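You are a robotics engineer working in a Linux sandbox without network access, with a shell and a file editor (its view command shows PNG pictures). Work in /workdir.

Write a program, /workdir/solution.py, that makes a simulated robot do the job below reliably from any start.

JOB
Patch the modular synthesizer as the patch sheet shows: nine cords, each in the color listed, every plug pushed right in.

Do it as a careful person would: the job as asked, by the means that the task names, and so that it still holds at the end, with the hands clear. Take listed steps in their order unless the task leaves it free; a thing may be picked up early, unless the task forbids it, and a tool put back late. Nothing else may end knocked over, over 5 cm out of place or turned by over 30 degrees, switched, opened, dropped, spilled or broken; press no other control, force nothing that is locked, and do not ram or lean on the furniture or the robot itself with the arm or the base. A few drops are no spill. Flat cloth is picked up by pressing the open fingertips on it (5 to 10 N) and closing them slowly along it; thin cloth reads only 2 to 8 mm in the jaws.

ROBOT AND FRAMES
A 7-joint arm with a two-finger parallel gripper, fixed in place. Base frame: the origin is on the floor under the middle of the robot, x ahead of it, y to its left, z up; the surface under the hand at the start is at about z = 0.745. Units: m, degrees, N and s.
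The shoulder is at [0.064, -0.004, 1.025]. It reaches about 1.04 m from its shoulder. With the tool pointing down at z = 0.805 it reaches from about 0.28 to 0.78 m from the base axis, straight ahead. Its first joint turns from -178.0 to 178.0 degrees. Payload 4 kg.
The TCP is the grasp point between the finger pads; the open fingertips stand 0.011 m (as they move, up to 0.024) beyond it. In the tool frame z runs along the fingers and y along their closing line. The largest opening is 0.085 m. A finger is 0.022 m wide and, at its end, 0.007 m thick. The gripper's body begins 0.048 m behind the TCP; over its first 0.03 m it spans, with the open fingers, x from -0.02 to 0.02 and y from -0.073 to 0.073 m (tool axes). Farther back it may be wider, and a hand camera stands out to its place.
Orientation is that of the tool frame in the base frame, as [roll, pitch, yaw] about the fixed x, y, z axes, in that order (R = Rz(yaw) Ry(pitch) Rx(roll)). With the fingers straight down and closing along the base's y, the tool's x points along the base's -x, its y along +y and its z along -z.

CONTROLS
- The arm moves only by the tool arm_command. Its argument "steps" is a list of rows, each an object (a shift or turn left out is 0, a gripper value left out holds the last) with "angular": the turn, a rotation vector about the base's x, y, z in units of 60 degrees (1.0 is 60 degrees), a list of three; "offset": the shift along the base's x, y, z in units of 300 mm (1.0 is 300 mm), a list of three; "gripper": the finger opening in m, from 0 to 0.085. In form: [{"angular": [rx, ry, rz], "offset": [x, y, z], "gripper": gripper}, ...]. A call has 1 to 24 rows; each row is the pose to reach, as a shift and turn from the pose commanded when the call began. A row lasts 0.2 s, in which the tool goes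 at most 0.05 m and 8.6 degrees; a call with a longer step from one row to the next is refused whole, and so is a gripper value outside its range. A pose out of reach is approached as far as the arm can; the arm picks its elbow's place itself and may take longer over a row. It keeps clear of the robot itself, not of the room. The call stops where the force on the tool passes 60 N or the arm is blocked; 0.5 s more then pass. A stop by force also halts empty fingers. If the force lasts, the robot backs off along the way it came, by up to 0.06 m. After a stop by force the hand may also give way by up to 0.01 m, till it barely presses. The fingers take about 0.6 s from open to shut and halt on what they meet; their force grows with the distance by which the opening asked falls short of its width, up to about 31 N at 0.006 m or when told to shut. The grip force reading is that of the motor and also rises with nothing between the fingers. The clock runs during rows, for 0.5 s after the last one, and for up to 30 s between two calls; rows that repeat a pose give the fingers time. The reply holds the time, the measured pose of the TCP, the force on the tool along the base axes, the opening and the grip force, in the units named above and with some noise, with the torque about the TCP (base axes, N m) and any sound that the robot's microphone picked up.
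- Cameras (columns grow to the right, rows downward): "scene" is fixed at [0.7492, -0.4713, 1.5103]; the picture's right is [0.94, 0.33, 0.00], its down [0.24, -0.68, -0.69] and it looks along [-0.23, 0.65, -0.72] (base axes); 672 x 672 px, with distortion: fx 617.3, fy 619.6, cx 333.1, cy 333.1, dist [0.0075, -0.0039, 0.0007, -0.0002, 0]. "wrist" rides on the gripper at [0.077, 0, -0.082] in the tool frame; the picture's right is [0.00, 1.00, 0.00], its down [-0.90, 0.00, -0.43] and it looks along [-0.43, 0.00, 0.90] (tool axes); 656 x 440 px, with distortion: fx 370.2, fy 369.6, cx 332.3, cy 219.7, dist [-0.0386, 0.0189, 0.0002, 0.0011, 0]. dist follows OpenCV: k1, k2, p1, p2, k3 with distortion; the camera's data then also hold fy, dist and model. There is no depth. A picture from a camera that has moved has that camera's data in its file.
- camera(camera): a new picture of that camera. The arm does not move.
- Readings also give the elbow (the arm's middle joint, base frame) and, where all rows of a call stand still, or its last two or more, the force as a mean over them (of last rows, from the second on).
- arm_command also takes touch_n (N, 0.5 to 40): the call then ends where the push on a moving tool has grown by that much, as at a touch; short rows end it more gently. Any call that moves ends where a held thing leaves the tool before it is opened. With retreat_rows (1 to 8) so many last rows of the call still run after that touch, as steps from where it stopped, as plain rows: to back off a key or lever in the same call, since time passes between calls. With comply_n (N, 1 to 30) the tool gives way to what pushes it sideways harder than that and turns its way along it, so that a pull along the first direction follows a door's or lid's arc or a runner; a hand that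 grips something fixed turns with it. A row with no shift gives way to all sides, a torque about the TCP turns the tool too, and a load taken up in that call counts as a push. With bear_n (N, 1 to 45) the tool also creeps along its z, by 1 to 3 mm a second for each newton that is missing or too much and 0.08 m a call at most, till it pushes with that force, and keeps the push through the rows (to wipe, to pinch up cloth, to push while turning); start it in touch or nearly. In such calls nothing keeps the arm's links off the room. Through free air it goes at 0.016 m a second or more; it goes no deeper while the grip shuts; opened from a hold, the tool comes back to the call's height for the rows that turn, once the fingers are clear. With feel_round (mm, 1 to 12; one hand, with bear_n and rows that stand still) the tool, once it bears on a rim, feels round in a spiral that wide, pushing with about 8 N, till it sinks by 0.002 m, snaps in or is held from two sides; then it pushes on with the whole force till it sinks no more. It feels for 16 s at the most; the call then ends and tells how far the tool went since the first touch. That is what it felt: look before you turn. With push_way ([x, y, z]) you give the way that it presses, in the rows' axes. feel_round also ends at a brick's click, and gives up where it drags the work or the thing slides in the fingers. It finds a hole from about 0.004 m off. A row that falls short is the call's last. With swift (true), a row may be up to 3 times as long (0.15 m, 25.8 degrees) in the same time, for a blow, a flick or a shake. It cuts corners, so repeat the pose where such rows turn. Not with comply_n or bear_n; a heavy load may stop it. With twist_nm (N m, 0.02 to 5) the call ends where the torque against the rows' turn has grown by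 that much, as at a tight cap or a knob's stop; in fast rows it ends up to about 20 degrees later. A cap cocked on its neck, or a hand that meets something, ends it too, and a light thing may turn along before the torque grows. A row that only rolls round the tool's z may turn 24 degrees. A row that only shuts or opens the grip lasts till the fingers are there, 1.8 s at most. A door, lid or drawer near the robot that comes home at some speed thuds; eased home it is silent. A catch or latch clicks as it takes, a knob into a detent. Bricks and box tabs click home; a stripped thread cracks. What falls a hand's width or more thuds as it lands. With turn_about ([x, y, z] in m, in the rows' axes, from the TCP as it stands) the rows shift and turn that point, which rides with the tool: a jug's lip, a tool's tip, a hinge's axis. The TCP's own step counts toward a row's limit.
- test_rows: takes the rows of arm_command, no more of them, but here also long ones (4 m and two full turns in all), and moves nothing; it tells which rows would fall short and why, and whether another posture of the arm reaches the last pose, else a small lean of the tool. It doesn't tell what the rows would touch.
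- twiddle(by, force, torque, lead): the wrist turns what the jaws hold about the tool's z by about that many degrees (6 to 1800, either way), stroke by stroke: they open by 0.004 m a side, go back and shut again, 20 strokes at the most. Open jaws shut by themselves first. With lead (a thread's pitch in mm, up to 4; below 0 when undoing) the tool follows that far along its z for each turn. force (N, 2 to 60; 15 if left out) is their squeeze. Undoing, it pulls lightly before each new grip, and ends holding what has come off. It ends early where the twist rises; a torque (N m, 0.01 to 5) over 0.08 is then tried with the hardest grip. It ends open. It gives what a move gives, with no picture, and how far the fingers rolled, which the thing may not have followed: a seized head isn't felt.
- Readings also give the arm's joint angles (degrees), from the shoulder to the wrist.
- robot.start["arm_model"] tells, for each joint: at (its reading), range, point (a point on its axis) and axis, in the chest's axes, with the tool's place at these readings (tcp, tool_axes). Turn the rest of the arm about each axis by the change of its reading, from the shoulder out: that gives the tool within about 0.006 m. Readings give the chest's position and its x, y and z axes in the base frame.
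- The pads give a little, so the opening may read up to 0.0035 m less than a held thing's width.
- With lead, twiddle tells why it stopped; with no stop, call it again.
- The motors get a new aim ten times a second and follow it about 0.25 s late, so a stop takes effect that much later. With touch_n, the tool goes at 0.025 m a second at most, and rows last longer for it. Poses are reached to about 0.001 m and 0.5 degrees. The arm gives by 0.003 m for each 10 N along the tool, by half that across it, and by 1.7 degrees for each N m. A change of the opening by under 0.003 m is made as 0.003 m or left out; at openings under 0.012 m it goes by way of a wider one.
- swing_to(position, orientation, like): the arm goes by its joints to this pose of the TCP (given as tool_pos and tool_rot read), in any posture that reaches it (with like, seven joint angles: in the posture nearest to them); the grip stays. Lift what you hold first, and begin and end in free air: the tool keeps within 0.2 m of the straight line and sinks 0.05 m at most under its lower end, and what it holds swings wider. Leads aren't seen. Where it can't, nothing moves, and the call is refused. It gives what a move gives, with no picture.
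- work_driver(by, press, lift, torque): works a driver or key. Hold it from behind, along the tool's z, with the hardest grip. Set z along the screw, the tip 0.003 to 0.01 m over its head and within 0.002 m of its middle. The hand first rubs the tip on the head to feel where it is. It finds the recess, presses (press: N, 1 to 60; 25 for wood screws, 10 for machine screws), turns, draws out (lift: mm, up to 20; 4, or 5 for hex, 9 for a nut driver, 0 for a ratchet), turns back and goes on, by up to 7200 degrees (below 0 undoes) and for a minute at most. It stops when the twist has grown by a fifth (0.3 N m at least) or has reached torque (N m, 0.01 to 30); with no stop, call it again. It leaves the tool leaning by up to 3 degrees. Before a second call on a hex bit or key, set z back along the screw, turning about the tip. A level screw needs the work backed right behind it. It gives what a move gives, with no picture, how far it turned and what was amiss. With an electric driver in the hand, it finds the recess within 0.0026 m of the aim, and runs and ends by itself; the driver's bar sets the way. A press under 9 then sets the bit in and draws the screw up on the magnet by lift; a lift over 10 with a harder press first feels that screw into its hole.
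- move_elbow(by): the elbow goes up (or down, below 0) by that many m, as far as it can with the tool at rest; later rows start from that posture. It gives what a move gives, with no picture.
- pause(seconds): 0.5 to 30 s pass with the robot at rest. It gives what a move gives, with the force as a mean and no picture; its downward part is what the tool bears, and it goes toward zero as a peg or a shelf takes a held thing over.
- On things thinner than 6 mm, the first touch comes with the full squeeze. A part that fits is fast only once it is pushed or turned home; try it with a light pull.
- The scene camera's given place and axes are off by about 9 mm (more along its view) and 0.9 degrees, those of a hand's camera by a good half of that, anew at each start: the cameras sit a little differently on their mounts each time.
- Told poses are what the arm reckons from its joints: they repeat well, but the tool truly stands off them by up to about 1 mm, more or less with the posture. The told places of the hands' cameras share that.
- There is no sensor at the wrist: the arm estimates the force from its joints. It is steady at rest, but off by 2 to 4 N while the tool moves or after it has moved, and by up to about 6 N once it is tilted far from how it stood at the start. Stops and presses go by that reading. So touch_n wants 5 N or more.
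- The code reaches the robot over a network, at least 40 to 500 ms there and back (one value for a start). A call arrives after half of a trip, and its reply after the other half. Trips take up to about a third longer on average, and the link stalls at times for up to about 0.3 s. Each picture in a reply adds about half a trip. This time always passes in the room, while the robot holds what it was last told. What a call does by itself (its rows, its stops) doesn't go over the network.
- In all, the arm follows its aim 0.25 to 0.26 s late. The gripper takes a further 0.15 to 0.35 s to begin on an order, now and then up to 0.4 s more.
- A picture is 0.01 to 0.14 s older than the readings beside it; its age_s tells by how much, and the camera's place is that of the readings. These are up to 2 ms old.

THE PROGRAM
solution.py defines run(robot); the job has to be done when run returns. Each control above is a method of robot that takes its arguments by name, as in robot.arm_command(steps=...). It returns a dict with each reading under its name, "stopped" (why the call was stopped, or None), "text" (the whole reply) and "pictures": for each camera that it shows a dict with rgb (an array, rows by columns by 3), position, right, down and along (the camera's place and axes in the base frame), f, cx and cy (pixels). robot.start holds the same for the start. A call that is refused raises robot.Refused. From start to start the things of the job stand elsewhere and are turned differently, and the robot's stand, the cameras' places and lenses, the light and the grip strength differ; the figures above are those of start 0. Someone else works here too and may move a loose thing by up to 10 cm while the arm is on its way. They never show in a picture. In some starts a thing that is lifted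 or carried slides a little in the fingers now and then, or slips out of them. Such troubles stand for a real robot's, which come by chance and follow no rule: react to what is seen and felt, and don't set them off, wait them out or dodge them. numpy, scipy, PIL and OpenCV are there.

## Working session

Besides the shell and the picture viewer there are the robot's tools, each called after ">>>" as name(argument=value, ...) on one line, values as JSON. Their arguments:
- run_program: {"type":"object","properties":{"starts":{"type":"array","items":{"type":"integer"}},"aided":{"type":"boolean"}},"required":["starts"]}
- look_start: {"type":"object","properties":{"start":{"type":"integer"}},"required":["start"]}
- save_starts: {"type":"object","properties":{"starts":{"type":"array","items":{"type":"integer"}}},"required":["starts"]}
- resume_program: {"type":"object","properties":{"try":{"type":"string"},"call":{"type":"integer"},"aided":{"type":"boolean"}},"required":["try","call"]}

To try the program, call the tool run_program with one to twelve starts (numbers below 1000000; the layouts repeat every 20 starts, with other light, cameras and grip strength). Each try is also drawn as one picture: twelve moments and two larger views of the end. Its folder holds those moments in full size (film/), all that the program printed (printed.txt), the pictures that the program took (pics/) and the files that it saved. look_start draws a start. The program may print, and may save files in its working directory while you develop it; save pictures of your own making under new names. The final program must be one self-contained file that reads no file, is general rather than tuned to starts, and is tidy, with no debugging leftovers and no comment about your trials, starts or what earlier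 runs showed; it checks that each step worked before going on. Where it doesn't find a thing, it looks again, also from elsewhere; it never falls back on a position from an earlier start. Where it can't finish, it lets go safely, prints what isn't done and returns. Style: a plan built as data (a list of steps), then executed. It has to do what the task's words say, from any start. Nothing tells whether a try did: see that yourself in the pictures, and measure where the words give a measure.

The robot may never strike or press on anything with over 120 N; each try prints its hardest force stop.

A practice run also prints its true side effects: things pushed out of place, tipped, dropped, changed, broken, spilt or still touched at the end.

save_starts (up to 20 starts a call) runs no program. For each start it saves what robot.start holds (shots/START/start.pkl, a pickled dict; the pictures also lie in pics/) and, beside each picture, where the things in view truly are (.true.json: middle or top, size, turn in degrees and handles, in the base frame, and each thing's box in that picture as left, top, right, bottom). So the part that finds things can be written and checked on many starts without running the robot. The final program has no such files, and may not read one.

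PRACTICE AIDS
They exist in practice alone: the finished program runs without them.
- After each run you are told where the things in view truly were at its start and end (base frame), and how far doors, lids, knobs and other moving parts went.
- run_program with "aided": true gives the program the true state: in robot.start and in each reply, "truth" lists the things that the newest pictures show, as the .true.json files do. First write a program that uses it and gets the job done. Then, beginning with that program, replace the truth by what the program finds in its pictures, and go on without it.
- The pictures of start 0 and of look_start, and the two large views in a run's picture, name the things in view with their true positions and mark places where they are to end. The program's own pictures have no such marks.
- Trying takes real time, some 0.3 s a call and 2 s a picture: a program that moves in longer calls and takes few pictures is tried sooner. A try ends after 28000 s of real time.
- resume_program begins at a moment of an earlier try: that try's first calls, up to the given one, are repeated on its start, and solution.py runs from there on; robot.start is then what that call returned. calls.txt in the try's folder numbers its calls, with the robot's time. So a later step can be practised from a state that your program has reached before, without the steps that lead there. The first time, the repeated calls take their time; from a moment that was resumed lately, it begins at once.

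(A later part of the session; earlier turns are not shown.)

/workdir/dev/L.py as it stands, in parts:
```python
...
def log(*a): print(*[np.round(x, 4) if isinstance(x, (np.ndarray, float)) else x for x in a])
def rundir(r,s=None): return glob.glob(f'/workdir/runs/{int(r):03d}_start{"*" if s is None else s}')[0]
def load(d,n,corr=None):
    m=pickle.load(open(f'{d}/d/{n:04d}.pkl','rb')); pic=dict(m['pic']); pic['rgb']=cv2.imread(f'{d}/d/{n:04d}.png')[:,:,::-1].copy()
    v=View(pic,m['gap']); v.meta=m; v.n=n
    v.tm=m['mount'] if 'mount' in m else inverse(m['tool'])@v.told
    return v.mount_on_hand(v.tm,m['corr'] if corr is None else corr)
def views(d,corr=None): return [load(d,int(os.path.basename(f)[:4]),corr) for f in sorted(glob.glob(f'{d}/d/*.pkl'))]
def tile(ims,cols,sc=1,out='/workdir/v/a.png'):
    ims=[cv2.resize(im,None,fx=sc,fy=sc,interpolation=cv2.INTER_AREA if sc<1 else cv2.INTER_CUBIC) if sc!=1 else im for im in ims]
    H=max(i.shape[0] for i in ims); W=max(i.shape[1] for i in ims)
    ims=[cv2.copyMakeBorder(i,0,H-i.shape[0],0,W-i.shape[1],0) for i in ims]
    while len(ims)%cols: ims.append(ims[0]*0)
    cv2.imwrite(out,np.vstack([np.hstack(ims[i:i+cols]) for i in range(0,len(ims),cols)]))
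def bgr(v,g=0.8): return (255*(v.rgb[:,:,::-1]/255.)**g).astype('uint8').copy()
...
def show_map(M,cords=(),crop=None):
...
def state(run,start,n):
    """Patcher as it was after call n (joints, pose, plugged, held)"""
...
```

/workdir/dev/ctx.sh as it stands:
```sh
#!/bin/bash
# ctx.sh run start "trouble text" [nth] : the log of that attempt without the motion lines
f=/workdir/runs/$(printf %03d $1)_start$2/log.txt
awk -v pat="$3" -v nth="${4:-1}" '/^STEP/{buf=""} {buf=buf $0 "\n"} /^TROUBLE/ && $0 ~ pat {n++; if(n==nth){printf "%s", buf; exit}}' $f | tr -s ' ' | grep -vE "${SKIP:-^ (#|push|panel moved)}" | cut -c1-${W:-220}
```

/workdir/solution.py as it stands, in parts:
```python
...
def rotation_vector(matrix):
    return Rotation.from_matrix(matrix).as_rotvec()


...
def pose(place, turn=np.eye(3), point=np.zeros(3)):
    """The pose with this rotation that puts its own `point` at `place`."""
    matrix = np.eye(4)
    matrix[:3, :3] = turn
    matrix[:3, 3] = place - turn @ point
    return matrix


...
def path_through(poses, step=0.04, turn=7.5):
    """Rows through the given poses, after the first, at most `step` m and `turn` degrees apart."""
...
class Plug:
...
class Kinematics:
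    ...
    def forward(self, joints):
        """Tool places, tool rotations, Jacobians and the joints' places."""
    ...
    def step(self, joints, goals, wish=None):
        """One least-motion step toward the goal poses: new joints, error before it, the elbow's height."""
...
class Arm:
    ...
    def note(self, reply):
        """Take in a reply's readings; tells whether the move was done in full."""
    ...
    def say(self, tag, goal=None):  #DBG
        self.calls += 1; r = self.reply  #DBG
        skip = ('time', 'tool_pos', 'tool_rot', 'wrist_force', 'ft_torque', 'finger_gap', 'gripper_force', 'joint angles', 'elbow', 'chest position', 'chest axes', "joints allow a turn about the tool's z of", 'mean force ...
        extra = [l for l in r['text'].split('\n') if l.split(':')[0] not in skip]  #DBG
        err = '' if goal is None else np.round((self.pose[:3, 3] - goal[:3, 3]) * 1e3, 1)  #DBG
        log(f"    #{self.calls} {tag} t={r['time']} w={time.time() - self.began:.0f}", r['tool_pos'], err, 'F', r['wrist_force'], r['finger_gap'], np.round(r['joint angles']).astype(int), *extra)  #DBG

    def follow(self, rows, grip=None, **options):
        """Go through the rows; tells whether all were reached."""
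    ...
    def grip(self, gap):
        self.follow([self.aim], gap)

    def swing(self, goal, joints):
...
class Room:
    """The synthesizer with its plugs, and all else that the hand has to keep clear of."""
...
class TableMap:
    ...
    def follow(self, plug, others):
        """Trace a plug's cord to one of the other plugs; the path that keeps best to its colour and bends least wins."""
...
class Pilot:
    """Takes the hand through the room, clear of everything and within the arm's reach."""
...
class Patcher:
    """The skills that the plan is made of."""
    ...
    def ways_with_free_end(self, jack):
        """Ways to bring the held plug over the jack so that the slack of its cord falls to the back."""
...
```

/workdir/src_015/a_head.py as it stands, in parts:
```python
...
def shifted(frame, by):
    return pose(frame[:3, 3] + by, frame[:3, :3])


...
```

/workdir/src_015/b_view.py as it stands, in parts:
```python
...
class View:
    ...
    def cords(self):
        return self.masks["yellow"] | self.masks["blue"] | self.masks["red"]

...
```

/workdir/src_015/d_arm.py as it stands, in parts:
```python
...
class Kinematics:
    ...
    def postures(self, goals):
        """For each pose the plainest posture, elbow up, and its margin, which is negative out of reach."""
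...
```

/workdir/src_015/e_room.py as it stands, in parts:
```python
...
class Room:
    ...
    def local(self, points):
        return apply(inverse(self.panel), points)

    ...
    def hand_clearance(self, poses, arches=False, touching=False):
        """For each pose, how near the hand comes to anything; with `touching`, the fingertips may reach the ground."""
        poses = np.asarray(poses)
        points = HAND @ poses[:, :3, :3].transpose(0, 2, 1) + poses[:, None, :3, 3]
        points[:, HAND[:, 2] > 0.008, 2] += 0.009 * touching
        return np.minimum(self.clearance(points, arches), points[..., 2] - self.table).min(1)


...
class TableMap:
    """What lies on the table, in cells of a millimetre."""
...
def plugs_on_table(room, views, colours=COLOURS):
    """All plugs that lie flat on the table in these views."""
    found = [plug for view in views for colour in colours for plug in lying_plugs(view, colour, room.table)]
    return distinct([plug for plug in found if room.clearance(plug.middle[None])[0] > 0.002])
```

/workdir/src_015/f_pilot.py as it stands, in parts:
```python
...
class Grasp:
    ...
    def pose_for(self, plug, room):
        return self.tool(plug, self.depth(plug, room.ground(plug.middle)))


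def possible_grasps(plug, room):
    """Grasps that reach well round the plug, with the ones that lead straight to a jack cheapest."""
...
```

```bash
cd /workdir/dev; python - <<'E'
from L import *
p=state(15,0,853)
pickle.dump(dict(panel=p.room.panel,held=(p.held.front,p.held.axis),joints=p.arm.joints),open('/workdir/dev/s853.pkl','wb'))
E
cat > e11.py <<'E'


def run(robot):
    S = pickle.load(open('/workdir/dev/s853.pkl', 'rb'))
    p = Patcher(robot); arm = p.arm; K = arm.kinematics
    p.room = Room(S['panel']); p.pilot = Pilot(arm, p.room); p.held = Plug('red', *S['held'])
    arm.grip(0.01)
    def fk(q):
        a, b, _, _ = K.forward(q[None]); return pose(a[0], b[0])
    def steps(rows):
        return [{"offset": ((row[:3, 3] - arm.aim[:3, 3]) / 0.3).tolist(), "angular": (np.degrees(rotation_vector(row[:3, :3] @ arm.aim[:3, :3].T)) / 60).tolist()} for row in rows]
    def trace(q, path):
        for g in path:
            for k in range(12):
                q, e, h = K.step(q, g[None])
        return np.degrees(q[0]).round()
    def jswing(q1, n):
        q0 = arm.joints.copy()
        for f in np.arange(1, n + 1) / n:
            q = q0 + f * (q1 - q0); t = time.time(); ok = arm.swing(fk(q), q); log('   want', np.degrees(q).round(), ok, time.time() - t)
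    jswing(S['joints'] - np.radians([0, 15, 0, 0, 0, 0, 0]), 3)
    jswing(S['joints'], 1)
    ch = p.ways_with_free_end('WOBBLE: RESET')
    for i in (0, 1, 2, 4, 8, 16, 24):
        path = path_through([arm.aim] + [t for leg in ch[i][1] for t in leg])
        rows = path[np.unique(np.linspace(0, len(path) - 1, min(24, len(path))).round().astype(int))]
        t = time.time()
        try:
            r = robot.test_rows(steps=steps(rows)); log(i, len(path), time.time() - t, {k: v for k, v in r.items()}, trace(arm.joints[None], path))
        except robot.Refused as e:
            log(i, 'refused', e)
    legs = ch[0][1]
    for leg in legs[:2]:
        path = path_through([arm.aim] + leg, 0.02); want = trace(arm.joints[None], path); arm.follow(path); log('   model', want)
    for by in (0.05, 0.3, -0.05, 0.3):
        t = time.time(); r = robot.move_elbow(by=by); arm.note(r); arm.say('elbow'); log(r['elbow'], time.time() - t)
    jswing(np.radians([30, 10, 0, 110, 0, 40, 70]), 4)
    jswing(np.radians([30, 10, 0, 110, 0, 40, -120]), 1)
    jswing(np.radians([30, 10, 0, 110, 120, 40, -120]), 1)
    jswing(np.radians([30, 10, 0, 110, 0, 40, 0]), 1)
E
cd ..; cat src/*.py dev/e11.py > solution.py
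```

```text
(no output)
```

>>> run_program(starts=[0])

```text
start 0: the program ran to its end; ended at 61 s after 25 calls; force stops 0; side effects: none; picture: runs/016_start0/film.png
truly, at the start (base frame, m): yellow synth cord middle [0.27, 0.367, 0.747]; yellow synth plug middle [0.295, 0.274, 0.75], turned 25.0 degrees; yellow synth plug middle [0.326, 0.29, 0.75], turned 112.0 degrees; yellow synth cord middle [0.453, 0.229, 0.748]; yellow synth plug middle [0.529, 0.167, 0.75], turned 75.0 degrees; yellow synth plug middle [0.538, 0.202, 0.75], turned -106.0 degrees; yellow synth cord middle [0.819, -0.081, 0.748]; yellow synth plug middle [0.734, -0.036, 0.75], turned 52.0 degrees; yellow synth plug middle [0.756, -0.008, 0.75], turned -132.0 degrees; blue synth cord middle [0.372, 0.238, 0.748]; blue synth plug middle [0.427, 0.162, 0.75], turned -133.0 degrees; blue synth plug middle [0.451, 0.188, 0.75], turned 45.0 degrees; blue synth cord middle [0.771, -0.142, 0.747]; blue synth plug middle [0.692, -0.088, 0.75], turned 132.0 degrees; blue synth plug middle [0.718, -0.063, 0.75], turned 120.0 degrees; blue synth cord middle [0.361, 0.526, 0.748]
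truly, at the end (base frame, m): yellow synth cord middle [0.27, 0.367, 0.747]; yellow synth plug middle [0.295, 0.274, 0.75], turned 25.0 degrees; yellow synth plug middle [0.326, 0.29, 0.75], turned 112.0 degrees; yellow synth cord middle [0.453, 0.229, 0.748]; yellow synth plug middle [0.529, 0.167, 0.75], turned 75.0 degrees; yellow synth plug middle [0.538, 0.202, 0.75], turned -106.0 degrees; yellow synth cord middle [0.819, -0.081, 0.748]; yellow synth plug middle [0.734, -0.036, 0.75], turned 52.0 degrees; yellow synth plug middle [0.756, -0.008, 0.75], turned -132.0 degrees; blue synth cord middle [0.372, 0.238, 0.748]; blue synth plug middle [0.427, 0.162, 0.75], turned -133.0 degrees; blue synth plug middle [0.451, 0.188, 0.75], turned 45.0 degrees; blue synth cord middle [0.771, -0.142, 0.747]; blue synth plug middle [0.692, -0.088, 0.75], turned 132.0 degrees; blue synth plug middle [0.718, -0.063, 0.75], turned 120.0 degrees; blue synth cord middle [0.361, 0.526, 0.748]
```

```bash
cd /workdir; cut -c1-420 runs/016_start0/log.txt
```

```text
    #1 rows1 t=1.4 w=1 [0.3353, 0.3145, 1.0834] [ 0.1 -0.2 -0.1] F [0.1, -0.1, -0.1] 0.0096 [ 47  15  -3  82   1  83 131]
    #2 swing t=3.1 w=2 [0.3919, 0.3252, 1.0337] [ 0.5 -0.1 -0. ] F [-0.8, 0.6, 0.1] 0.0096 [ 37  18   2  89 -14  69 118]
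   want [ 39.  18.   4.  89. -15.  69. 119.] True 0.8926
    #3 swing t=5.0 w=3 [0.4797, 0.2988, 0.9973] [-0.2 -0.2  0. ] F [-0.4, 1.6, -0.6] 0.0096 [ 28  21   7  95 -29  54 105]
   want [ 32.  21.  11.  96. -30.  54. 107.] True 1.0491
    #4 swing t=6.8 w=4 [0.5782, 0.2072, 0.9636] [ 0.2 -0.1 -0.3] F [1.8, -1.0, -0.3] 0.0096 [ 21  24  14 102 -44  39  93]
   want [ 24.  24.  18. 102. -46.  40.  95.] True 0.9791
    #5 swing t=8.4 w=5 [0.5458, 0.1936, 0.8213] [-0.5  0.4 -0.4] F [1.9, 0.9, 1.8] 0.0096 [ 24  39  18 102 -47  40  95]
   want [ 24.  39.  18. 102. -46.  40.  95.] True 1.3334
0 19 0.203 {'stopped': None, 'text': 'every row is in reach', 'every row is in reach': '', 'pictures': {}} [-20.  84. -61. 124.   2. -58.  70.]
1 62 0.555 {'stopped': None, 'text': 'would fall short: row 10, 11, 12 (row 10: joint 6, 7 at its end (1 is at the shoulder); short by 0.003 m and 4.0 degrees; another posture of the arm reaches the last pose)', 'would fall short': 'row 10, 11, 12 (row 10: joint 6, 7 at its end (1 is at the shoulder); short by 0.003 m and 4.0 degrees; another posture of the arm reaches the last pose)', 'pictures': {}} [ 27.  58.   8.
2 18 0.2237 {'stopped': None, 'text': 'every row is in reach', 'every row is in reach': '', 'pictures': {}} [-20.  84. -60. 124.   3. -58.  70.]
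4 17 0.1816 {'stopped': None, 'text': 'every row is in reach', 'every row is in reach': '', 'pictures': {}} [  36.   60.   21.  126. -158.   78.  164.]
8 19 0.1848 {'stopped': None, 'text': 'every row is in reach', 'every row is in reach': '', 'pictures': {}} [  17.   58.    4.  122. -145.   70.  177.]
16 19 0.198 {'stopped': None, 'text': 'every row is in reach', 'every row is in reach': '', 'pictures': {}} [ -5.  73. -46. 126.  -0. -72.  47.]
24 19 0.1873 {'stopped': None, 'text': 'every row is in reach', 'every row is in reach': '', 'pictures': {}} [   4.   59.   -7.  117. -130.   60.  180.]
    #6 rows14 t=13.8 w=9 [0.6175, 0.3292, 0.9846] [ 0.6 -0.9  0.4] F [0.1, -0.4, -1.0] 0.0096 [ 47  39  36  70 -32  62  32]
   model [ 48.  40.  38.  70. -33.  63.  32.]
    #7 rows11 t=18.8 w=12 [0.5907, 0.3074, 0.8617] [ 0.   0.3 -0.1] F [0.9, -2.7, -1.2] 0.0096 [-23  84 -70 126  -8 -58  80]
   model [-21.  77. -64. 126.  -4. -56.  70.]
    #8 elbow t=20.2 w=13 [0.5905, 0.3076, 0.8615]  F [0.2, -2.4, -1.6] 0.0096 [-21  77 -64 126  -4 -56  70]
[0.44, -0.1529, 1.1229] 0.7894
    #9 elbow t=23.5 w=15 [0.5906, 0.3074, 0.8617]  F [0.2, -2.7, -2.4] 0.0096 [ 13  51 -10 127  19 -63   7] out of reach, approached as far as the arm can: row 1
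[0.3799, 0.069, 1.2891] 2.1369
    #10 elbow t=25.4 w=16 [0.5908, 0.3072, 0.8614]  F [0.3, -2.8, -1.6] 0.0096 [ -6  60 -38 126  10 -57  34]
[0.418, -0.047, 1.242] 1.0481
    #11 elbow t=27.5 w=17 [0.5907, 0.3071, 0.8613]  F [0.0, -1.9, -1.4] 0.0096 [ 14  51  -9 127  19 -64   7] out of reach, approached as far as the arm can: row 1
[0.3801, 0.0713, 1.2889] 1.3875
    #12 swing t=30.5 w=19 [0.5954, 0.2928, 0.8629] [-0.1 -0.2 -0.9] F [0.0, -1.1, -2.8] 0.0096 [ 18  41  -6 123  15 -38  22]
   want [ 18.  41.  -7. 123.  14. -38.  22.] True 1.4864
    #13 swing t=32.7 w=20 [0.5784, 0.2695, 0.89] [ 0.4  0.3 -0.2] F [0.9, -0.9, -3.1] 0.0096 [ 23  31  -4 118  12 -12  36]
   want [ 22.  31.  -5. 119.  10. -12.  38.] True 1.4165
    #14 swing t=34.9 w=21 [0.53, 0.2462, 0.9354] [-0.1  0.1  0.9] F [0.6, -0.4, -1.8] 0.0096 [ 25  20  -4 114   7  14  52]
   want [ 26.  20.  -2. 114.   5.  14.  54.] True 1.2111
    #15 swing t=37.1 w=23 [0.4499, 0.2266, 0.9917] [-0.4 -0.1  0.6] F [1.4, -0.6, -0.9] 0.0096 [ 28  10  -3 110   1  40  69]
   want [ 30.  10.   0. 110.   0.  40.  70.] True 1.2015
    #16 swing t=47.5 w=28 [0.4504, 0.2262, 0.9912] [ 0.1 -0.5  0.1] F [0.9, 0.9, -0.6] 0.0096 [  31   10    1  110   -1   40 -119]
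   want [  30.   10.    0.  110.    0.   40. -120.] True 5.4987
    #17 swing t=54.5 w=32 [0.6655, 0.1515, 1.2492] [-0.2 -0.1 -0. ] F [0.3, -5.0, -3.7] 0.0096 [  30   10    0  110  120   40 -120]
   want [  30.   10.    0.  110.  120.   40. -120.] True 4.0446
    #18 swing t=61.4 w=36 [0.4498, 0.2271, 0.9909] [-0.5  0.4 -0.2] F [1.1, 0.7, -0.9] 0.0096 [ 29  10  -1 110   0  40   0]
   want [ 30.  10.   0. 110.   0.  40.   0.] True 4.0154
```

```bash
cd /workdir; dev/ctx.sh 15 4 "no blue" 1 | cut -c1-300; cd dev; cat > t31.py <<'E'
from L import *
d=rundir(15,4); text=open(d+'/log.txt').read(); i=text.index('TROUBLE no blue'); ns=eval(re.findall(r'survey (\[[\d, ]*\])',text[:i])[-1])
p=state(15,4,ns[-1]-1); vs=[load(d,n) for n in ns]; room=p.room
M=TableMap(room,vs); pl=plugs_on_table(room,vs); cords=M.cords(pl)
tile([bgr(vs[0]),bgr(vs[-1]),show_map(M,cords)[:440,:656]],3,0.8)
print(room.local(np.zeros(3)), room.local(p.arm.kinematics.shoulder))
for c in cords:
    if c.plug.colour!='blue': continue
    print(room.local(c.plug.middle),c.plug.axis@room.panel[:3,:3])
    gs=possible_grasps(c.plug,room); tools=np.array([g.pose_for(c.plug,room) for g in gs]); q,m=p.arm.kinematics.postures(tools)
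    cl=[room.hand_clearance([t,shifted(t,g.out*.035)],touching=True).min() for g,t in zip(gs,tools)]
    for g,mm,k,qq in list(zip(gs,m,cl,q))[:14]: print('  ',g.slant,g.camera,g.out.round(1),round(mm,1),round(k*1e3,1),np.degrees(qq).round())
E
python t31.py
```

```text
STEP put a blue plug into STEPS: PITCH 0
survey [913, 915, 917, 919] [('b', -299, 30, True, 0), ('b', -304, 65, True, 0), ('r', 33, -159, False, 0), ('r', 17, -127, True, 0)]
 choices []
survey [921, 923, 925, 927, 929, 931] [('b', -299, 30, True, 0), ('b', -304, 65, True, 0), ('r', 33, -159, False, 0), ('r', 18, -126, True, 0)]
 choices []
TROUBLE no blue cord can be taken
[-0.1768 -0.738  -0.7948] [-0.1432 -0.6928  0.23  ]
[-0.2995  0.0297 -0.0463] [0.9908 0.135  0.0002]
   68 1 [-0.  0.  1.] -32.1 9.3 [ 60. 105.   9.   2.  15. 117.  88.]
   76 1 [-0.  0.  1.] -29.3 9.3 [ 58. 101.   7.   2.   9. 117.  86.]
   60 1 [-0.  0.  1.] -33.9 9.2 [ 56. 103.  37.   2.  -8. 117.  72.]
   90 1 [-0.  0.  1.] -10.6 9.3 [ 53.  94.   4.   2.  -4. 107.  85.]
   90 -1 [-0.  0.  1.] -11.1 9.3 [ 53.  94.   4.   2.  -4. 107. -96.]
   70 -1 [-0.  0.  1.] -34.6 9.3 [ 59.  99.  12.   2.   9. 117. -96.]
   55 -1 [-0.  0.  1.] -39.3 9.2 [ 60. 107.  21.   2.  17. 117. -92.]
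   110 1 [-0.  0.  1.] -7.6 0.0 [ 44.  93.   3.   2. -23. 101.  89.]
   110 -1 [-0.  0.  1.] -7.5 -0.1 [ 44.  93.   3.   2. -23. 102. -91.]
   120 1 [-0.  0.  1.] -16.6 0.0 [  40.   98.    4.    2.  144. -108.  -93.]
   135 1 [-0.  0.  1.] -44.3 -6.4 [ 38. 114.  -3.   2. -50. 117.  65.]
   90 1 [-0.  0.  1.] -8.6 9.3 [ 52.  94.   4.   2.  -4. 106.  85.]
   90 -1 [-0.  0.  1.] -9.1 9.3 [ 52.  94.   4.   2.  -4. 106. -95.]
   70 -1 [-0.  0.  1.] -34.3 9.3 [ 58.  99.  11.   2.   9. 117. -95.]
[-0.3043  0.0654 -0.0463] [ 0.9911  0.1332 -0.0001]
   68 1 [ 0. -0.  1.] -43.7 9.3 [ 58. 111.   8.   2.  17. 117.  96.]
   76 1 [ 0. -0.  1.] -40.9 9.3 [ 56. 109.   6.   2.  10. 117.  90.]
   60 1 [ 0. -0.  1.] -44.8 9.2 [ 50. 106.  48.   2. -19. 117.  62.]
   90 1 [ 0. -0.  1.] -43.3 0.0 [ 53. 103.  -0.   2.   0. 117.  86.]
   90 -1 [ 0. -0.  1.] -40.2 0.0 [  49.  106.   15.    2.  -17.  117. -107.]
   70 -1 [ 0. -0.  1.] -44.8 9.3 [  54.  105.   21.    2.   -1.  117. -100.]
   55 -1 [ 0. -0.  1.] -44.2 9.2 [ 54. 112.  31.   2.   7. 117. -95.]
   110 1 [ 0. -0.  1.] -39.6 0.0 [ 48. 108.  -8.   2. -15. 117.  80.]
   110 -1 [ 0. -0.  1.] -45.8 0.0 [  44.  109.    7.    2.  -31.  117. -114.]
   120 1 [ 0. -0.  1.] -12.6 0.0 [ 49.  76.  31.  33. 122. -78. -61.]
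   135 1 [ 0. -0.  1.] -16.2 0.0 [  30.  105.   22.    2.  116. -103.  -93.]
   90 1 [ 0. -0.  1.] -43.2 0.0 [ 52. 102.  -0.   2.   0. 117.  87.]
   90 -1 [ 0. -0.  1.] -40.1 0.0 [  48.  106.   14.    2.  -16.  117. -107.]
   70 -1 [ 0. -0.  1.] -44.6 9.3 [ 54. 105.  21.   2.  -1. 117. -99.]
```

View /workdir/v/a.png

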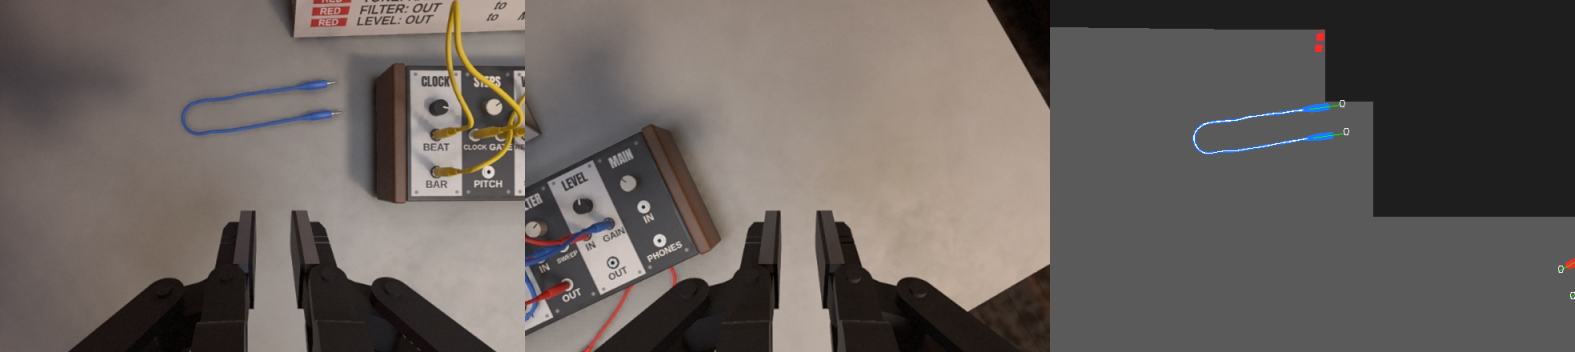

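```bash
cd /workdir; for a in "12 1" "12 2" "14 1" "5 1" "5 2" "5 3" "7 1"; do set -- $a; echo "--- $a"; dev/ctx.sh 15 $1 "not to be made" $2 | cut -c1-330; done
```

```text
--- 12 1
STEP put a yellow plug into CLOCK: BAR 1
survey [622, 624, 626, 628, 630] [('r', 161, -133, False, 0), ('r', 144, -103, True, 0), ('y', 137, -158, True, 0), ('b', -295, 59, True, 0), ('b', 304, -200, True, 0), ('b', -310, 26, True, 0), ('y', 283, 31, True, 0), 
 choices [12.1]
 free fit [632, 634] gaps [12.1 6.5 1. ] tilt 13.3 misfit 0.14 spread 45
 free fit [632, 634] gaps [12.1 6.5 1. ] tilt 13.3 misfit 0.14 spread 45
 free fit [634, 640] gaps [5.3 2.2 1.4] tilt 1.8 misfit 0.23 spread 14
TROUBLE the plug is not to be made out where it was
--- 12 2
STEP put a yellow plug into CLOCK: BAR 2
survey [647, 649, 651, 653, 655] [('r', 162, -133, False, 0), ('r', 144, -103, False, 0), ('y', 137, -158, True, 0), ('b', -296, 60, True, 0), ('y', 283, 31, True, 0), ('b', -310, 27, True, 0), ('b', 304, -200, True, 0),
 choices [19.1, 5.6]
 free fit [659] gaps [3.8 2. 3.9] tilt -4.5 misfit 0.12 spread 0
TROUBLE the plug is not to be made out where it was
--- 14 1
STEP put a yellow plug into CLOCK: BAR 1
swing refused it found no way there; nothing moved
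survey [857, 859, 864, 866] [('y', -107, -163, True, 0), ('y', -106, -127, True, 0), ('r', -238, -143, True, 0), ('r', -233, -179, True, 0), ('b', -16, -122, True, 2), ('b', -305, -4, True, 0), ('b', -306, -40, True, 0),
 choices [12.9, 13.8]
 free fit [870] gaps [-3. -2.9 2.7] tilt -13.5 misfit 0.22 spread 0
 free fit [870] gaps [-3. -2.9 2.7] tilt -13.5 misfit 0.22 spread 0
 free fit [870, 876] gaps [ 5.1 1.3 -0.8] tilt 4.9 misfit 0.24 spread 14
TROUBLE the plug is not to be made out where it was
--- 5 1
STEP put a yellow plug into STEPS: GATE 0
survey [540, 542, 544, 546, 548, 550] [('r', 170, -164, True, 0), ('y', 287, -103, True, 0), ('b', -316, -6, True, 0), ('y', 298, -69, True, 0), ('b', -335, 25, True, 0), ('y', -62, -135, True, 0), ('y', -57, -169, True,
 choices [3.4, 11.4, 1.3, 1.3]
 free fit [554] gaps [-3.3 -4.2 -0.7] tilt -8.4 misfit 0.15 spread 0
 free fit [554] gaps [-3.3 -4.2 -0.7] tilt -8.4 misfit 0.15 spread 0
 free fit [554, 560] gaps [6.3 2.7 1.1] tilt 3.8 misfit 0.19 spread 14
TROUBLE the plug is not to be made out where it was
--- 5 2
STEP put a yellow plug into WOBBLE: RESET 0
 search [875, 877, 879] [ 25. -128. -45.][ 0.9 -0.4 0. ]0.27
 free fit [881, 883] gaps [-2.3 -1.3 6.1] tilt -17.8 misfit 0.17 spread 5
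 free fit [881, 883] gaps [-2. -1.3 5.3] tilt -16.0 misfit 0.17 spread 5
 free fit [881, 883, 891] gaps [4.3 1.3 0.7] tilt 1.3 misfit 0.21 spread 13
TROUBLE the plug is not to be made out where it was
--- 5 3
STEP put a yellow plug into WOBBLE: RESET 1
 search [898, 900, 902] [ 24. -129. -43.][ 0.9 -0.4 0.1]0.24
 free fit [904, 906] gaps [-2.6 -0.7 8. ] tilt -21.5 misfit 0.21 spread 6
 free fit [904, 906] gaps [-1.9 -0.5 7.4] tilt -19.4 misfit 0.20 spread 6
 free fit [904, 906, 914] gaps [6.3 2.5 0.5] tilt 4.8 misfit 0.24 spread 14
TROUBLE the plug is not to be made out where it was
--- 7 1
STEP put a red plug into LEVEL: OUT 0
survey [1541, 1543, 1545, 1547, 1549] [('r', 0, -101, False, 0), ('r', -16, -125, False, 0)]
 choices [6.7]
 free fit [1551] gaps [2.9 0.3 0.7] tilt -0.9 misfit 0.21 spread 0
 free fit [1551, 1557] gaps [0. 1.4 9.4] tilt -19.3 misfit 0.27 spread 9
 free fit [1551, 1557] gaps [0.5 1.6 8.9] tilt -17.8 misfit 0.28 spread 9
TROUBLE the plug is not to be made out where it was
```

```bash
cd /workdir/dev; python - <<'E'
from L import *
ims=[]
for s,ns in ((12,(632,634,638,640)),(14,(868,870,874,876)),(5,(552,554,558,560)),(5,(881,883,889,891))):
    d=rundir(15,s); fs=sorted(int(os.path.basename(f)[:4]) for f in glob.glob(d+'/d/*.pkl')); ns=[n for n in fs if ns[0]<=n<=ns[-1]][:4]; print(s,ns)
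    for n in ns:
        v=load(d,n); im=bgr(v); cv2.putText(im,f'{s}:{n}',(5,22),0,.8,(0,255,0),2); ims.append(im)
    while len(ims)%4: ims.append(ims[0]*0)
tile(ims,4,0.58)
E
```

```text
12 [632, 634, 638, 640]
14 [868, 870, 872, 876]
5 [552, 554, 556, 560]
5 [881, 883, 887, 891]
```

View /workdir/v/a.png

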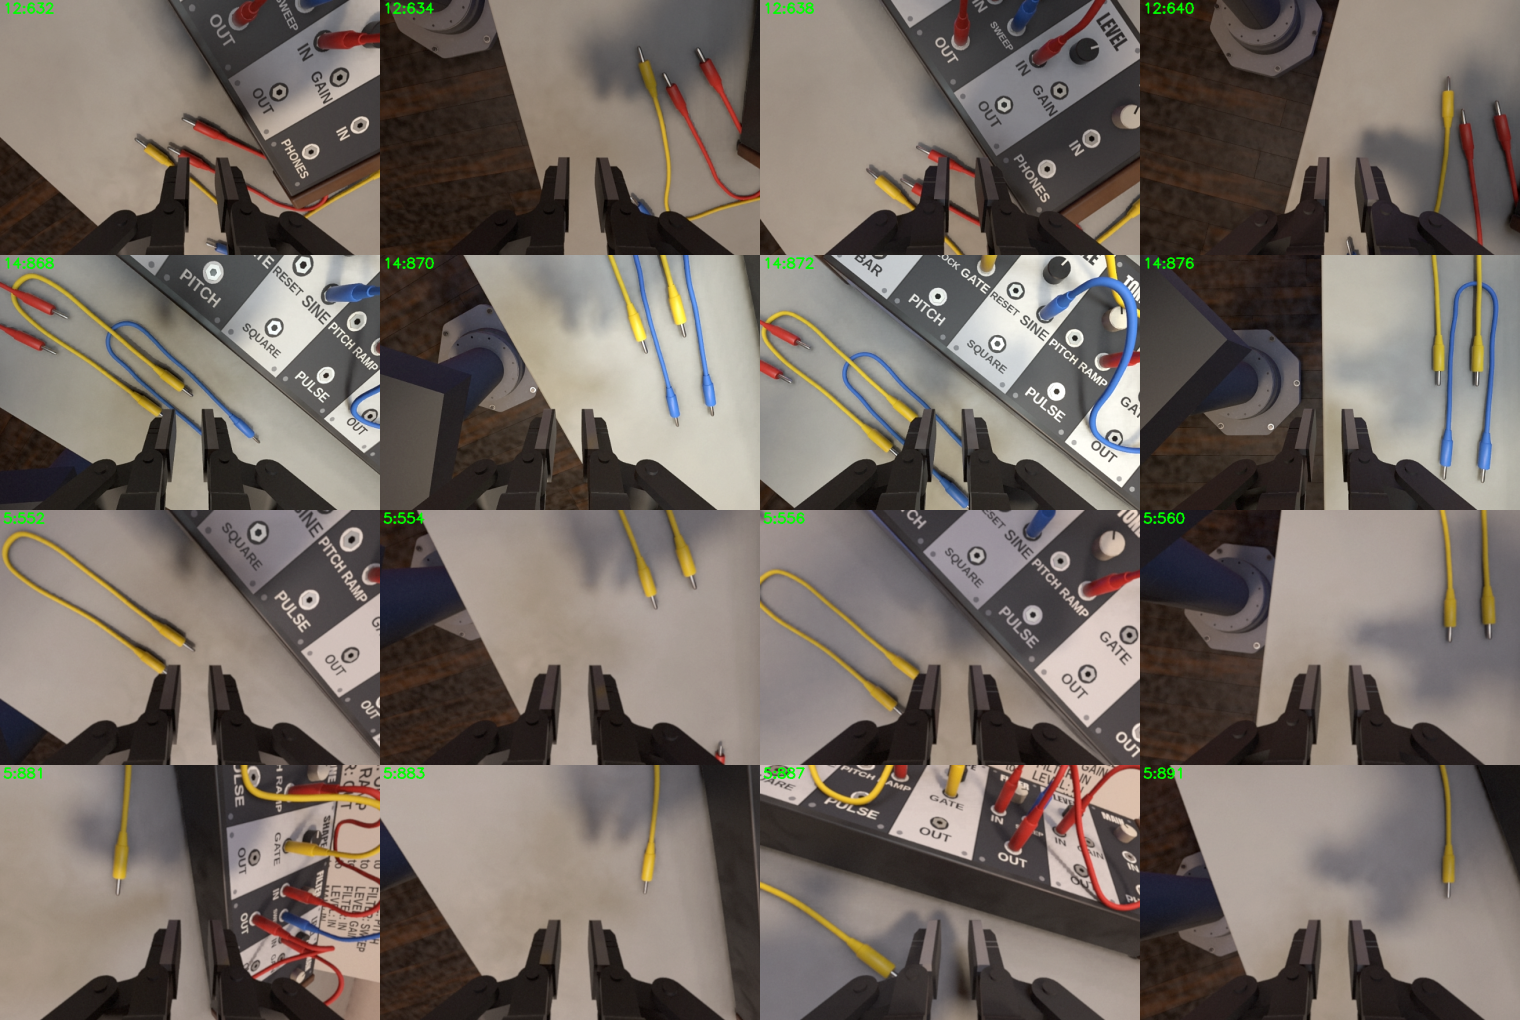

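```bash
cd /workdir; awk '/^STEP put a blue plug into TONE: PITCH 0/{f=1} f' runs/015_start0/log.txt | tr -s ' ' | grep -vE "^ (#|push|panel moved|paths|path)" | grep -v "WOBBLE: RESET\|no way" | cut -c1-260 | head -42
```

```text
STEP put a blue plug into TONE: PITCH 0
survey [1290, 1292, 1294, 1296] [('y', -24, -140, False, 0), ('r', -300, -190, True, 0), ('b', 271, -182, True, 0), ('r', -296, -155, True, 0), ('b', 271, -167, True, 0)]
 choices [69.9, 77.3]
 free fit [1298, 1300] gaps [3.8 0.9 0.7] tilt 0.5 misfit 0.22 spread 40
 free fit [1298, 1300, 1302] gaps [ 1.6 -0.2 1.7] tilt -4.5 misfit 0.21 spread 41
 take [ 260. -180. -46.] [-0.98 0.17 -0.06] misfit 0.21 near 0.14 76 1 [-0. 0. 1.] 17.5
TROUBLE the fingers did not get the plug
STEP put a blue plug into TONE: PITCH 1
survey [1313, 1315, 1317, 1319] [('y', -24, -140, False, 0), ('r', -296, -155, True, 0), ('r', -301, -190, True, 0), ('b', 272, -183, True, 0), ('b', 272, -166, True, 0)]
 choices [75.5, 76.4]
 free fit [1321, 1323] gaps [2.9 0.5 1.1] tilt -1.6 misfit 0.24 spread 40
 free fit [1321, 1323, 1325] gaps [ 1.6 -0.2 1.6] tilt -4.3 misfit 0.21 spread 41
 take [ 260. -181. -46.] [-0.99 0.15 -0.07] misfit 0.22 near 0.15 76 1 [ 0. -0. 1.] 16.0
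 held [-0.0151 -0.0005 0.0274] [-0.9709 0.008 0.2392] 0.0092 30.4
 landing [ 0.1316 -0.16 -0.0508] 0.0
RESULT TONE: PITCH snap (0, 0) load 11.7 surface None
STEP put a red plug into LEVEL: OUT 0
survey [1365, 1367, 1369, 1371] [('b', 148, -121, False, 0), ('y', -29, -138, False, 0), ('r', -296, -155, True, 0), ('r', -300, -190, True, 0)]
 choices [4.5, 4.5]
 free fit [1373, 1375] gaps [3.4 0.8 1.1] tilt -0.7 misfit 0.20 spread 30
 free fit [1373, 1375, 1377] gaps [ 2.2 -0. 1.1] tilt -2.6 misfit 0.18 spread 30
 take [-284. -154. -46.] [ 1. 0.02 -0. ] misfit 0.22 near 0.14 68 1 [ 0. -0. 1.] 0.0
 held [-0.0123 -0.0001 0.0289] [-0.9265 -0.0023 0.3764] 0.0092 30.6
 landing [-0.0659 -0.16 -0.0508] 1.2778
RESULT LEVEL: OUT snap (0, 0) load 13.9 surface None
STEP put a red plug into MAIN: IN 0
 search [1418, 1420, 1422] [ -38. -145. -42.][-0.4 -0.6 -0.7]0.30
 free fit [1424, 1426] gaps [ 0.8 6.1 21.6] tilt -40.2 misfit 0.26 spread 61
 free fit [1424, 1426, 1428] gaps [ 0.1 5.6 21.4] tilt -41.0 misfit 0.27 spread 62
 take [ -38. -145. -41.] [-0.43 -0.62 -0.66] misfit 0.27 near 0.24 68 1 [-0.66 -0.08 0.75] 0.0
 held [-0.0131 -0.0004 0.0269] [-0.9286 -0.0022 0.3712] 0.0092 30.6
RESULT MAIN: IN NO SNAP (1.8, 0) load 20.6 surface 0.0004
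 relief 0.0064
RESULT2 MAIN: IN snap load 12.9 0.0064 0.0064
STEP check the plugs 0
CHECK CLOCK: BEAT [1. 1.]
CHECK STEPS: CLOCK [1. 1.]
CHECK TONE: RAMP [0.44 0.44 1. ]
CHECK FILTER: IN [1. 1. 1.]
CHECK WOBBLE: SINE [1. 0.22 1. ]
CHECK FILTER: SWEEP [0.11 1. ]
CHECK STEPS: GATE [1. 1. 1.]
```

```bash
cd /workdir; for a in "14:pin does not" "4:pin does not" "5:fingers did not" "7:no place" "0:had to be laid anew" "4:cannot be gripped" "14:could not carry"; do echo "--- $a"; SKIP="^ (#|push)" dev/ctx.sh 15 ${a%%:*} "${a#*:}" 1 | cut -c1-230 | tail -n 9; done
```

```text
--- 14:pin does not
 free fit [127, 129] gaps [2.7 0.6 2. ] tilt -3.2 misfit 0.24 spread 37
 free fit [127, 129, 131] gaps [1.9 0.2 2.1] tilt -4.6 misfit 0.28 spread 38
 take [-407. -67. -46.] [-0.85 -0.53 -0.09] misfit 0.28 near 0.32 68 1 [-0.01 0. 1. ] 0.0
 held [-0.0126 0.0003 0.0274] [-0.9258 -0.0015 0.3781] 0.0092 37.7
 paths 56 ok 4 best margin 12.7391
 path 4 1.4203 12.7391
 panel moved [-0.3083 -0.2419 -0.1245] 0.975
 panel moved [-0.365 0.0284 -0.2156] 0.9762
TROUBLE the pin does not find the jack
--- 4:pin does not
 free fit [1411, 1413, 1415] gaps [2. 0.2 2. ] tilt -4.4 misfit 0.29 spread 38
 take [ 23. -164. -46.] [-0.88 -0.47 -0.08] misfit 0.29 near 0.28 68 1 [-0. 0. 1.] 0.0
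 held [-0.0127 -0.0003 0.0278] [-0.9251 0.0028 0.3796] 0.0092 39.6
 paths 168 ok 72 best margin 17.2027
 path 7 1.4035 11.2894
 landing [-0.0659 -0.16 -0.0508] 0.0
 panel moved [-0.4195 -0.4127 0.5176] 0.976
 panel moved [-0.4267 -0.8004 0.4885] 1.0
TROUBLE the pin does not find the jack
--- 5:fingers did not
 panel moved [0.1942 0.4052 0.1415] 0.9938
 panel moved [0.2767 0.2587 0.1316] 0.9809
RESULT CLOCK: BEAT snap (-1.8, 0) load 17.6 surface 0.0003
 search [147, 149, 151] [ -51. -133. -46.][ 1. 0.2 -0. ]0.18 [ -44. -167. -46.][ 1. 0.1 -0. ]0.19 [-328. -146. -43.][-0.4 -0.7 -0.5]0.50
 free fit [153, 155] gaps [-1.2 2.6 15.1] tilt -31.5 misfit 0.62 spread 52
 free fit [153, 155, 157] gaps [-0.8 2.9 15.4] tilt -31.3 misfit 0.63 spread 56
 free fit [153, 155, 157, 159] gaps [-0.3 3.3 15.6] tilt -30.7 misfit 0.59 spread 55
 take [-328. -147. -43.] [-0.44 -0.75 -0.5 ] misfit 0.59 near 0.44 68 1 [-0.49 -0.12 0.87] 0.0
TROUBLE the fingers did not get the plug
--- 7:no place
 search [127, 129, 133] [-263. -212. -45.][ 1. 0.1 -0. ]0.31 [-266. -248. -36.][ 0.5 0. -0.9]0.40 [-240. -78. -44.][-0.1 -1. 0.1]0.45
 free fit [135, 137] gaps [-6.8 2.1 24.5] tilt -69.0 misfit 2.34 spread 146
 free fit [135, 137, 139] gaps [5. 1.8 1.1] tilt 1.7 misfit 0.33 spread 32
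 free fit [135, 137, 139, 141] gaps [4.2 1.4 1.2] tilt 0.4 misfit 0.29 spread 32
 take [-258. -248. -46.] [1. 0.09 0.01] misfit 0.39 near 0.24 68 1 [ 0. -0. 1.] 0.0
 held [-0.0123 -0.0006 0.0301] [-0.9266 -0.0018 0.3761] 0.0092 30.4
 paths 56 ok 26 best margin 39.1887
 paths 36 ok 18 best margin 37.9413
TROUBLE there is no place to put the plug down
--- 0:had to be laid anew
 paths 168 ok 78 best margin 47.7909
 path 0 0.0 25.6077
 landing [ 0.1586 -0.16 -0.0508] 2.7122
 panel moved [-0.3934 -0.4875 -0.3151] 0.9858
 panel moved [-0.3582 -0.505 -0.3688] 0.9713
RESULT TONE: RAMP NO SNAP (1.8, 0) load 20.2 surface 0.0015
 relief 0.0056
RESULT2 TONE: RAMP snap load 13.8 0.0056 0.0056
TROUBLE the cord had to be laid anew
--- 4:cannot be gripped
STEP put a blue plug into LEVEL: GAIN 0
 search [780, 782, 784] [-186. -117. -45.][-1. -0.2 -0.1]0.27
 free fit [786] gaps [-1.5 -1.1 5.1] tilt -14.8 misfit 0.10 spread 0
 free fit [786, 792] gaps [-0.7 -1.5 2.1] tilt -8.7 misfit 0.17 spread 8
 free fit [786, 792, 794] gaps [4.3 1.2 0.5] tilt 1.6 misfit 0.21 spread 51
TROUBLE the plug cannot be gripped
--- 14:could not carry
 take [272. -81. -46.] [-0.97 0.25 -0. ] misfit 0.23 near 0.18 68 1 [-0. 0. 1.] 0.0
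 held [-0.0119 -0.0002 0.0295] [-0.9258 -0.0029 0.378 ] 0.0092 37.6
 paths 168 ok 0 best margin -1.0
 paths 168 ok 0 best margin -1.0
 paths 168 ok 0 best margin -1.0
 paths 168 ok 36 best margin 37.6315
 path 84 0.625 19.2997
 landing [-0.0169 -0.16 -0.0508] 4.379789
TROUBLE the arm could not carry the plug all the way
```

```bash
cd /workdir; for s in 14 4; do SKIP="zzz" dev/ctx.sh 15 $s "pin does not" 1 | awk '/held/{f=1} f' | grep -E "look|push|scene|moved" | cut -c1-110 | head -24; echo; done; dev/ctx.sh 15 0 "had to be laid anew" 1 | head -5 | cut -c1-250;  awk '/^STEP put a blue plug into STEPS: PITCH 0/{n++} n==2' runs/015_start0/log.txt | tr -s ' ' | grep -vE "^ (#|push|panel moved|paths|path)" | cut -c1-260 | head -20
```

```text
 #137 look [-0.2 -0.4 0. ] [-0. 0. -0.1]
 #138 scene
 #140 scene
 #142 look [ 0.3 -0.1 -0.1] [ 0.1 -0. 0.4]
 panel moved [-0.3083 -0.2419 -0.1245] 0.975
 #144 look [-0.1 0.4 -0.4] [ 0.1 -0. -0.1]
 panel moved [-0.365 0.0284 -0.2156] 0.9762
 push [-0.1 0.3 5.1] [-0. 0.3 0.4] [-1.5 0.5 0.1] 0.0092
 push [0.2 0.1 2.4] [ 0.2 0.1 -0.3] [-1.5 1. 1.1] 0.0092
 push [-0.1 0.3 0.4] [ 0. 0.4 -0.3] [-0.8 0.5 0.4] 0.0092
 push [-0.1 0.2 -0.8] [-0. 0.5 0.5] [-2. 0.1 -1. ] 0.0092
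 push [-0.3 0.8 -1.7] [-0.3 1.1 1.6] [-2. 0.7 1.5] 0.0092
 push [-0.2 0.8 -1.9] [-0.4 2.2 3.4] [-2. 2.9 4.8] 0.0092
 #152 look [-0.2 -0.3 0.7] [-0.2 0.1 -0.1]
 push [-0.3 -1. 4.2] [-0.2 -0.3 0.3] [-2.1 -0.2 -0.7] 0.0092
 push [-0.6 -1.4 1.8] [-0.7 -1.1 -0.2] [-0.6 0.6 -1. ] 0.0092
 push [0.5 0.2 1. ] [ 0.1 -0.2 1. ] [-1. 0.4 -0.7] 0.0092
 push [-0.2 -0.1 0.4] [-0.3 -0.4 2.5] [-0.4 -0.5 2.4] 0.0092
 push [-0.1 -0.5 -1.6] [-0.4 -0.2 2.5] [-2.3 0.2 4.1] 0.0092
 push [-0.1 -0.5 -2. ] [-0.6 0.3 4.1] [-2.6 -0.2 6.3] 0.0092
 push [-0. -0.4 -2.6] [-0.7 0.8 5.4] [-2.7 -0.7 7.9] 0.0092
 push [-0. -0.5 -3. ] [-0.8 1.2 7.1] [-2.2 0.1 9. ] 0.0092
 push [-0.1 -0.6 -5.5] [-1. 1.6 6.6] [-1.8 1.1 8.5] 0.0092
 push [-0.1 -0.5 -5.9] [-1.1 2.1 8.2] [-2.1 1. 10.9] 0.0092

 #1422 look [-0.1 -0.6 -0.8] [0.3 0. 0.1]
 #1423 scene
 #1425 scene
 #1427 scene
 #1429 look [-0.5 1.1 0.2] [-0.3 -0.2 0.1]
 panel moved [-0.4195 -0.4127 0.5176] 0.976
 #1431 look [ 0.3 -0.6 -0.3] [ 0.1 0.1 -0.2]
 panel moved [-0.4267 -0.8004 0.4885] 1.0
 push [0.5 0. 5. ] [ 0.3 -0. 0.2] [-4.5 0.1 -1.5] 0.0092
 push [0.3 0. 2.7] [ 0.4 -0. -0.1] [-3.1 -0.2 -1.6] 0.0092
 push [-0.3 -1. 0.2] [-0.1 -1. -0.5] [-2.5 -0.2 -2.2] 0.0092
 push [-0.1 -0.1 -1.3] [-0. -0.6 -0. ] [-3. 0.8 0. ] 0.0092
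 push [-0.2 0.2 -2. ] [-0.2 -0.3 1.3] [-3.4 0.2 0.3] 0.0092
 push [-0.2 0.3 -2. ] [-0.3 -0.2 3.2] [-3.5 -2. 3.2] 0.0092
 #1439 look [-0.6 -0.3 -0.5] [ 0.3 0.1 -0.2]
 push [-0.7 -0.7 4. ] [-0.8 0.1 -0.1] [-2.4 -1.3 -2.3] 0.0092
 push [-0.9 -0.7 1.9] [-1.3 -0.3 -0.1] [-2.2 0. -1.6] 0.0092
 push [-0.2 -0.2 0.5] [-1. -0.1 0.4] [-2.1 -0.7 -1.2] 0.0092
 push [0.2 0.4 0. ] [-0.7 0.4 2. ] [-2. -0.8 2.4] 0.0092
 push [ 0.2 0.3 -0.1] [-0.3 0.9 3.9] [-2.4 -0.6 5.2] 0.0092
 #1446 look [-0.4 -0.3 -0.2] [-0.1 0.1 0.1]
 push [-0. 1.8 1.9] [-0.1 -0.5 -0.1] [-1.9 1.3 -0.1] 0.0092
 push [ 0. 2. -0.1] [ 0. 0.5 -0.1] [-3.9 -0.5 -1.6] 0.0092
 push [-0.4 0.7 -0.6] [-0.5 0.1 1.4] [-4. 0.9 1.1] 0.0092

STEP put a red plug into FILTER: IN 0
 search [187, 189, 191] [-47. -83. -38.][ 0.4 -0.4 -0.8]0.34 [-51. -95. -6.][ 0.3 -0.9 0.4]0.51
UNPLUG TONE: RAMP 0.0092 0.0176
 paths 168 ok 78 best margin 47.7909
 path 0 0.0 25.6077
STEP put a blue plug into STEPS: PITCH 0
 search [1671, 1673, 1675] [ 162. -126. -46.][ 0.9 -0.3 -0.3]0.22
 search [1677, 1679, 1681] [ 162. -127. -47.][ 0.9 -0.3 -0.3]0.28
UNPLUG TONE: PITCH 0.0092 0.0192
 landing [ 0.1316 -0.16 -0.0508] 0.0
RESULT TONE: PITCH snap (0, 0) load 11.0 surface None
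TROUBLE the cord had to be laid anew
STEP put a blue plug into STEPS: PITCH 1
 search [1739, 1741, 1743] [ 130. -160. -46.][ 0.7 -0.6 -0.2]0.25
 free fit [1745, 1747] gaps [1.2 1.2 6.6] tilt -12.9 misfit 0.23 spread 43
 free fit [1745, 1747, 1749] gaps [-0.5 0.2 6.8] tilt -15.9 misfit 0.36 spread 44
 take [ 130. -160. -46.] [ 0.74 -0.62 -0.26] misfit 0.37 near 0.57 68 1 [ 0. -0.26 0.97] 0.0
 held [-0.0141 -0.0005 0.0281] [-0.9272 -0.0023 0.3746] 0.0092 30.6
RESULT STEPS: PITCH snap (0, 0) load 18.1 surface None
STEP put a blue plug into TONE: PITCH 0
STEP put a red plug into LEVEL: OUT 0
STEP put a red plug into MAIN: IN 0
STEP check the plugs 0
CHECK CLOCK: BEAT [1. 1.]
CHECK STEPS: CLOCK [0.78 1. ]
```

```bash
cd /workdir; for s in 14 4; do SKIP="zzz" dev/ctx.sh 15 $s "pin does not" 1 | awk '/held/{f=1} f' | grep -E "look" | awk '{print substr($1,2)}' | tr '\n' ' '; echo; done; cd dev; python - <<'E'
from L import *
ims=[]
for s,ns in ((14,(134,144,152,)),(4,(1418,1431,1439,1446))):
    d=rundir(15,s); fs=sorted(int(os.path.basename(f)[:4]) for f in glob.glob(d+'/d/*.pkl'))
    ns=list(ns)+[n for n in fs if n>ns[-1]][:4-len(ns)]
    for n in ns:
        n=min(fs,key=lambda f:abs(f-n)); v=load(d,n); im=bgr(v)[170:400,200:460]; im=cv2.resize(im,None,fx=1.5,fy=1.5,interpolation=cv2.INTER_CUBIC); cv2.putText(im,f'{s}:{n}',(5,22),0,.8,(0,255,0),2); ims.append(im)
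tile(ims,4,1)
E
```

```text
137 142 144 152 169 175 180 186 192 198 204 210 216 222 228 234 
1422 1429 1431 1439 1446 1452 1458 1464 1470 1476 1482 1488 1494 1500 1506 1512 
```

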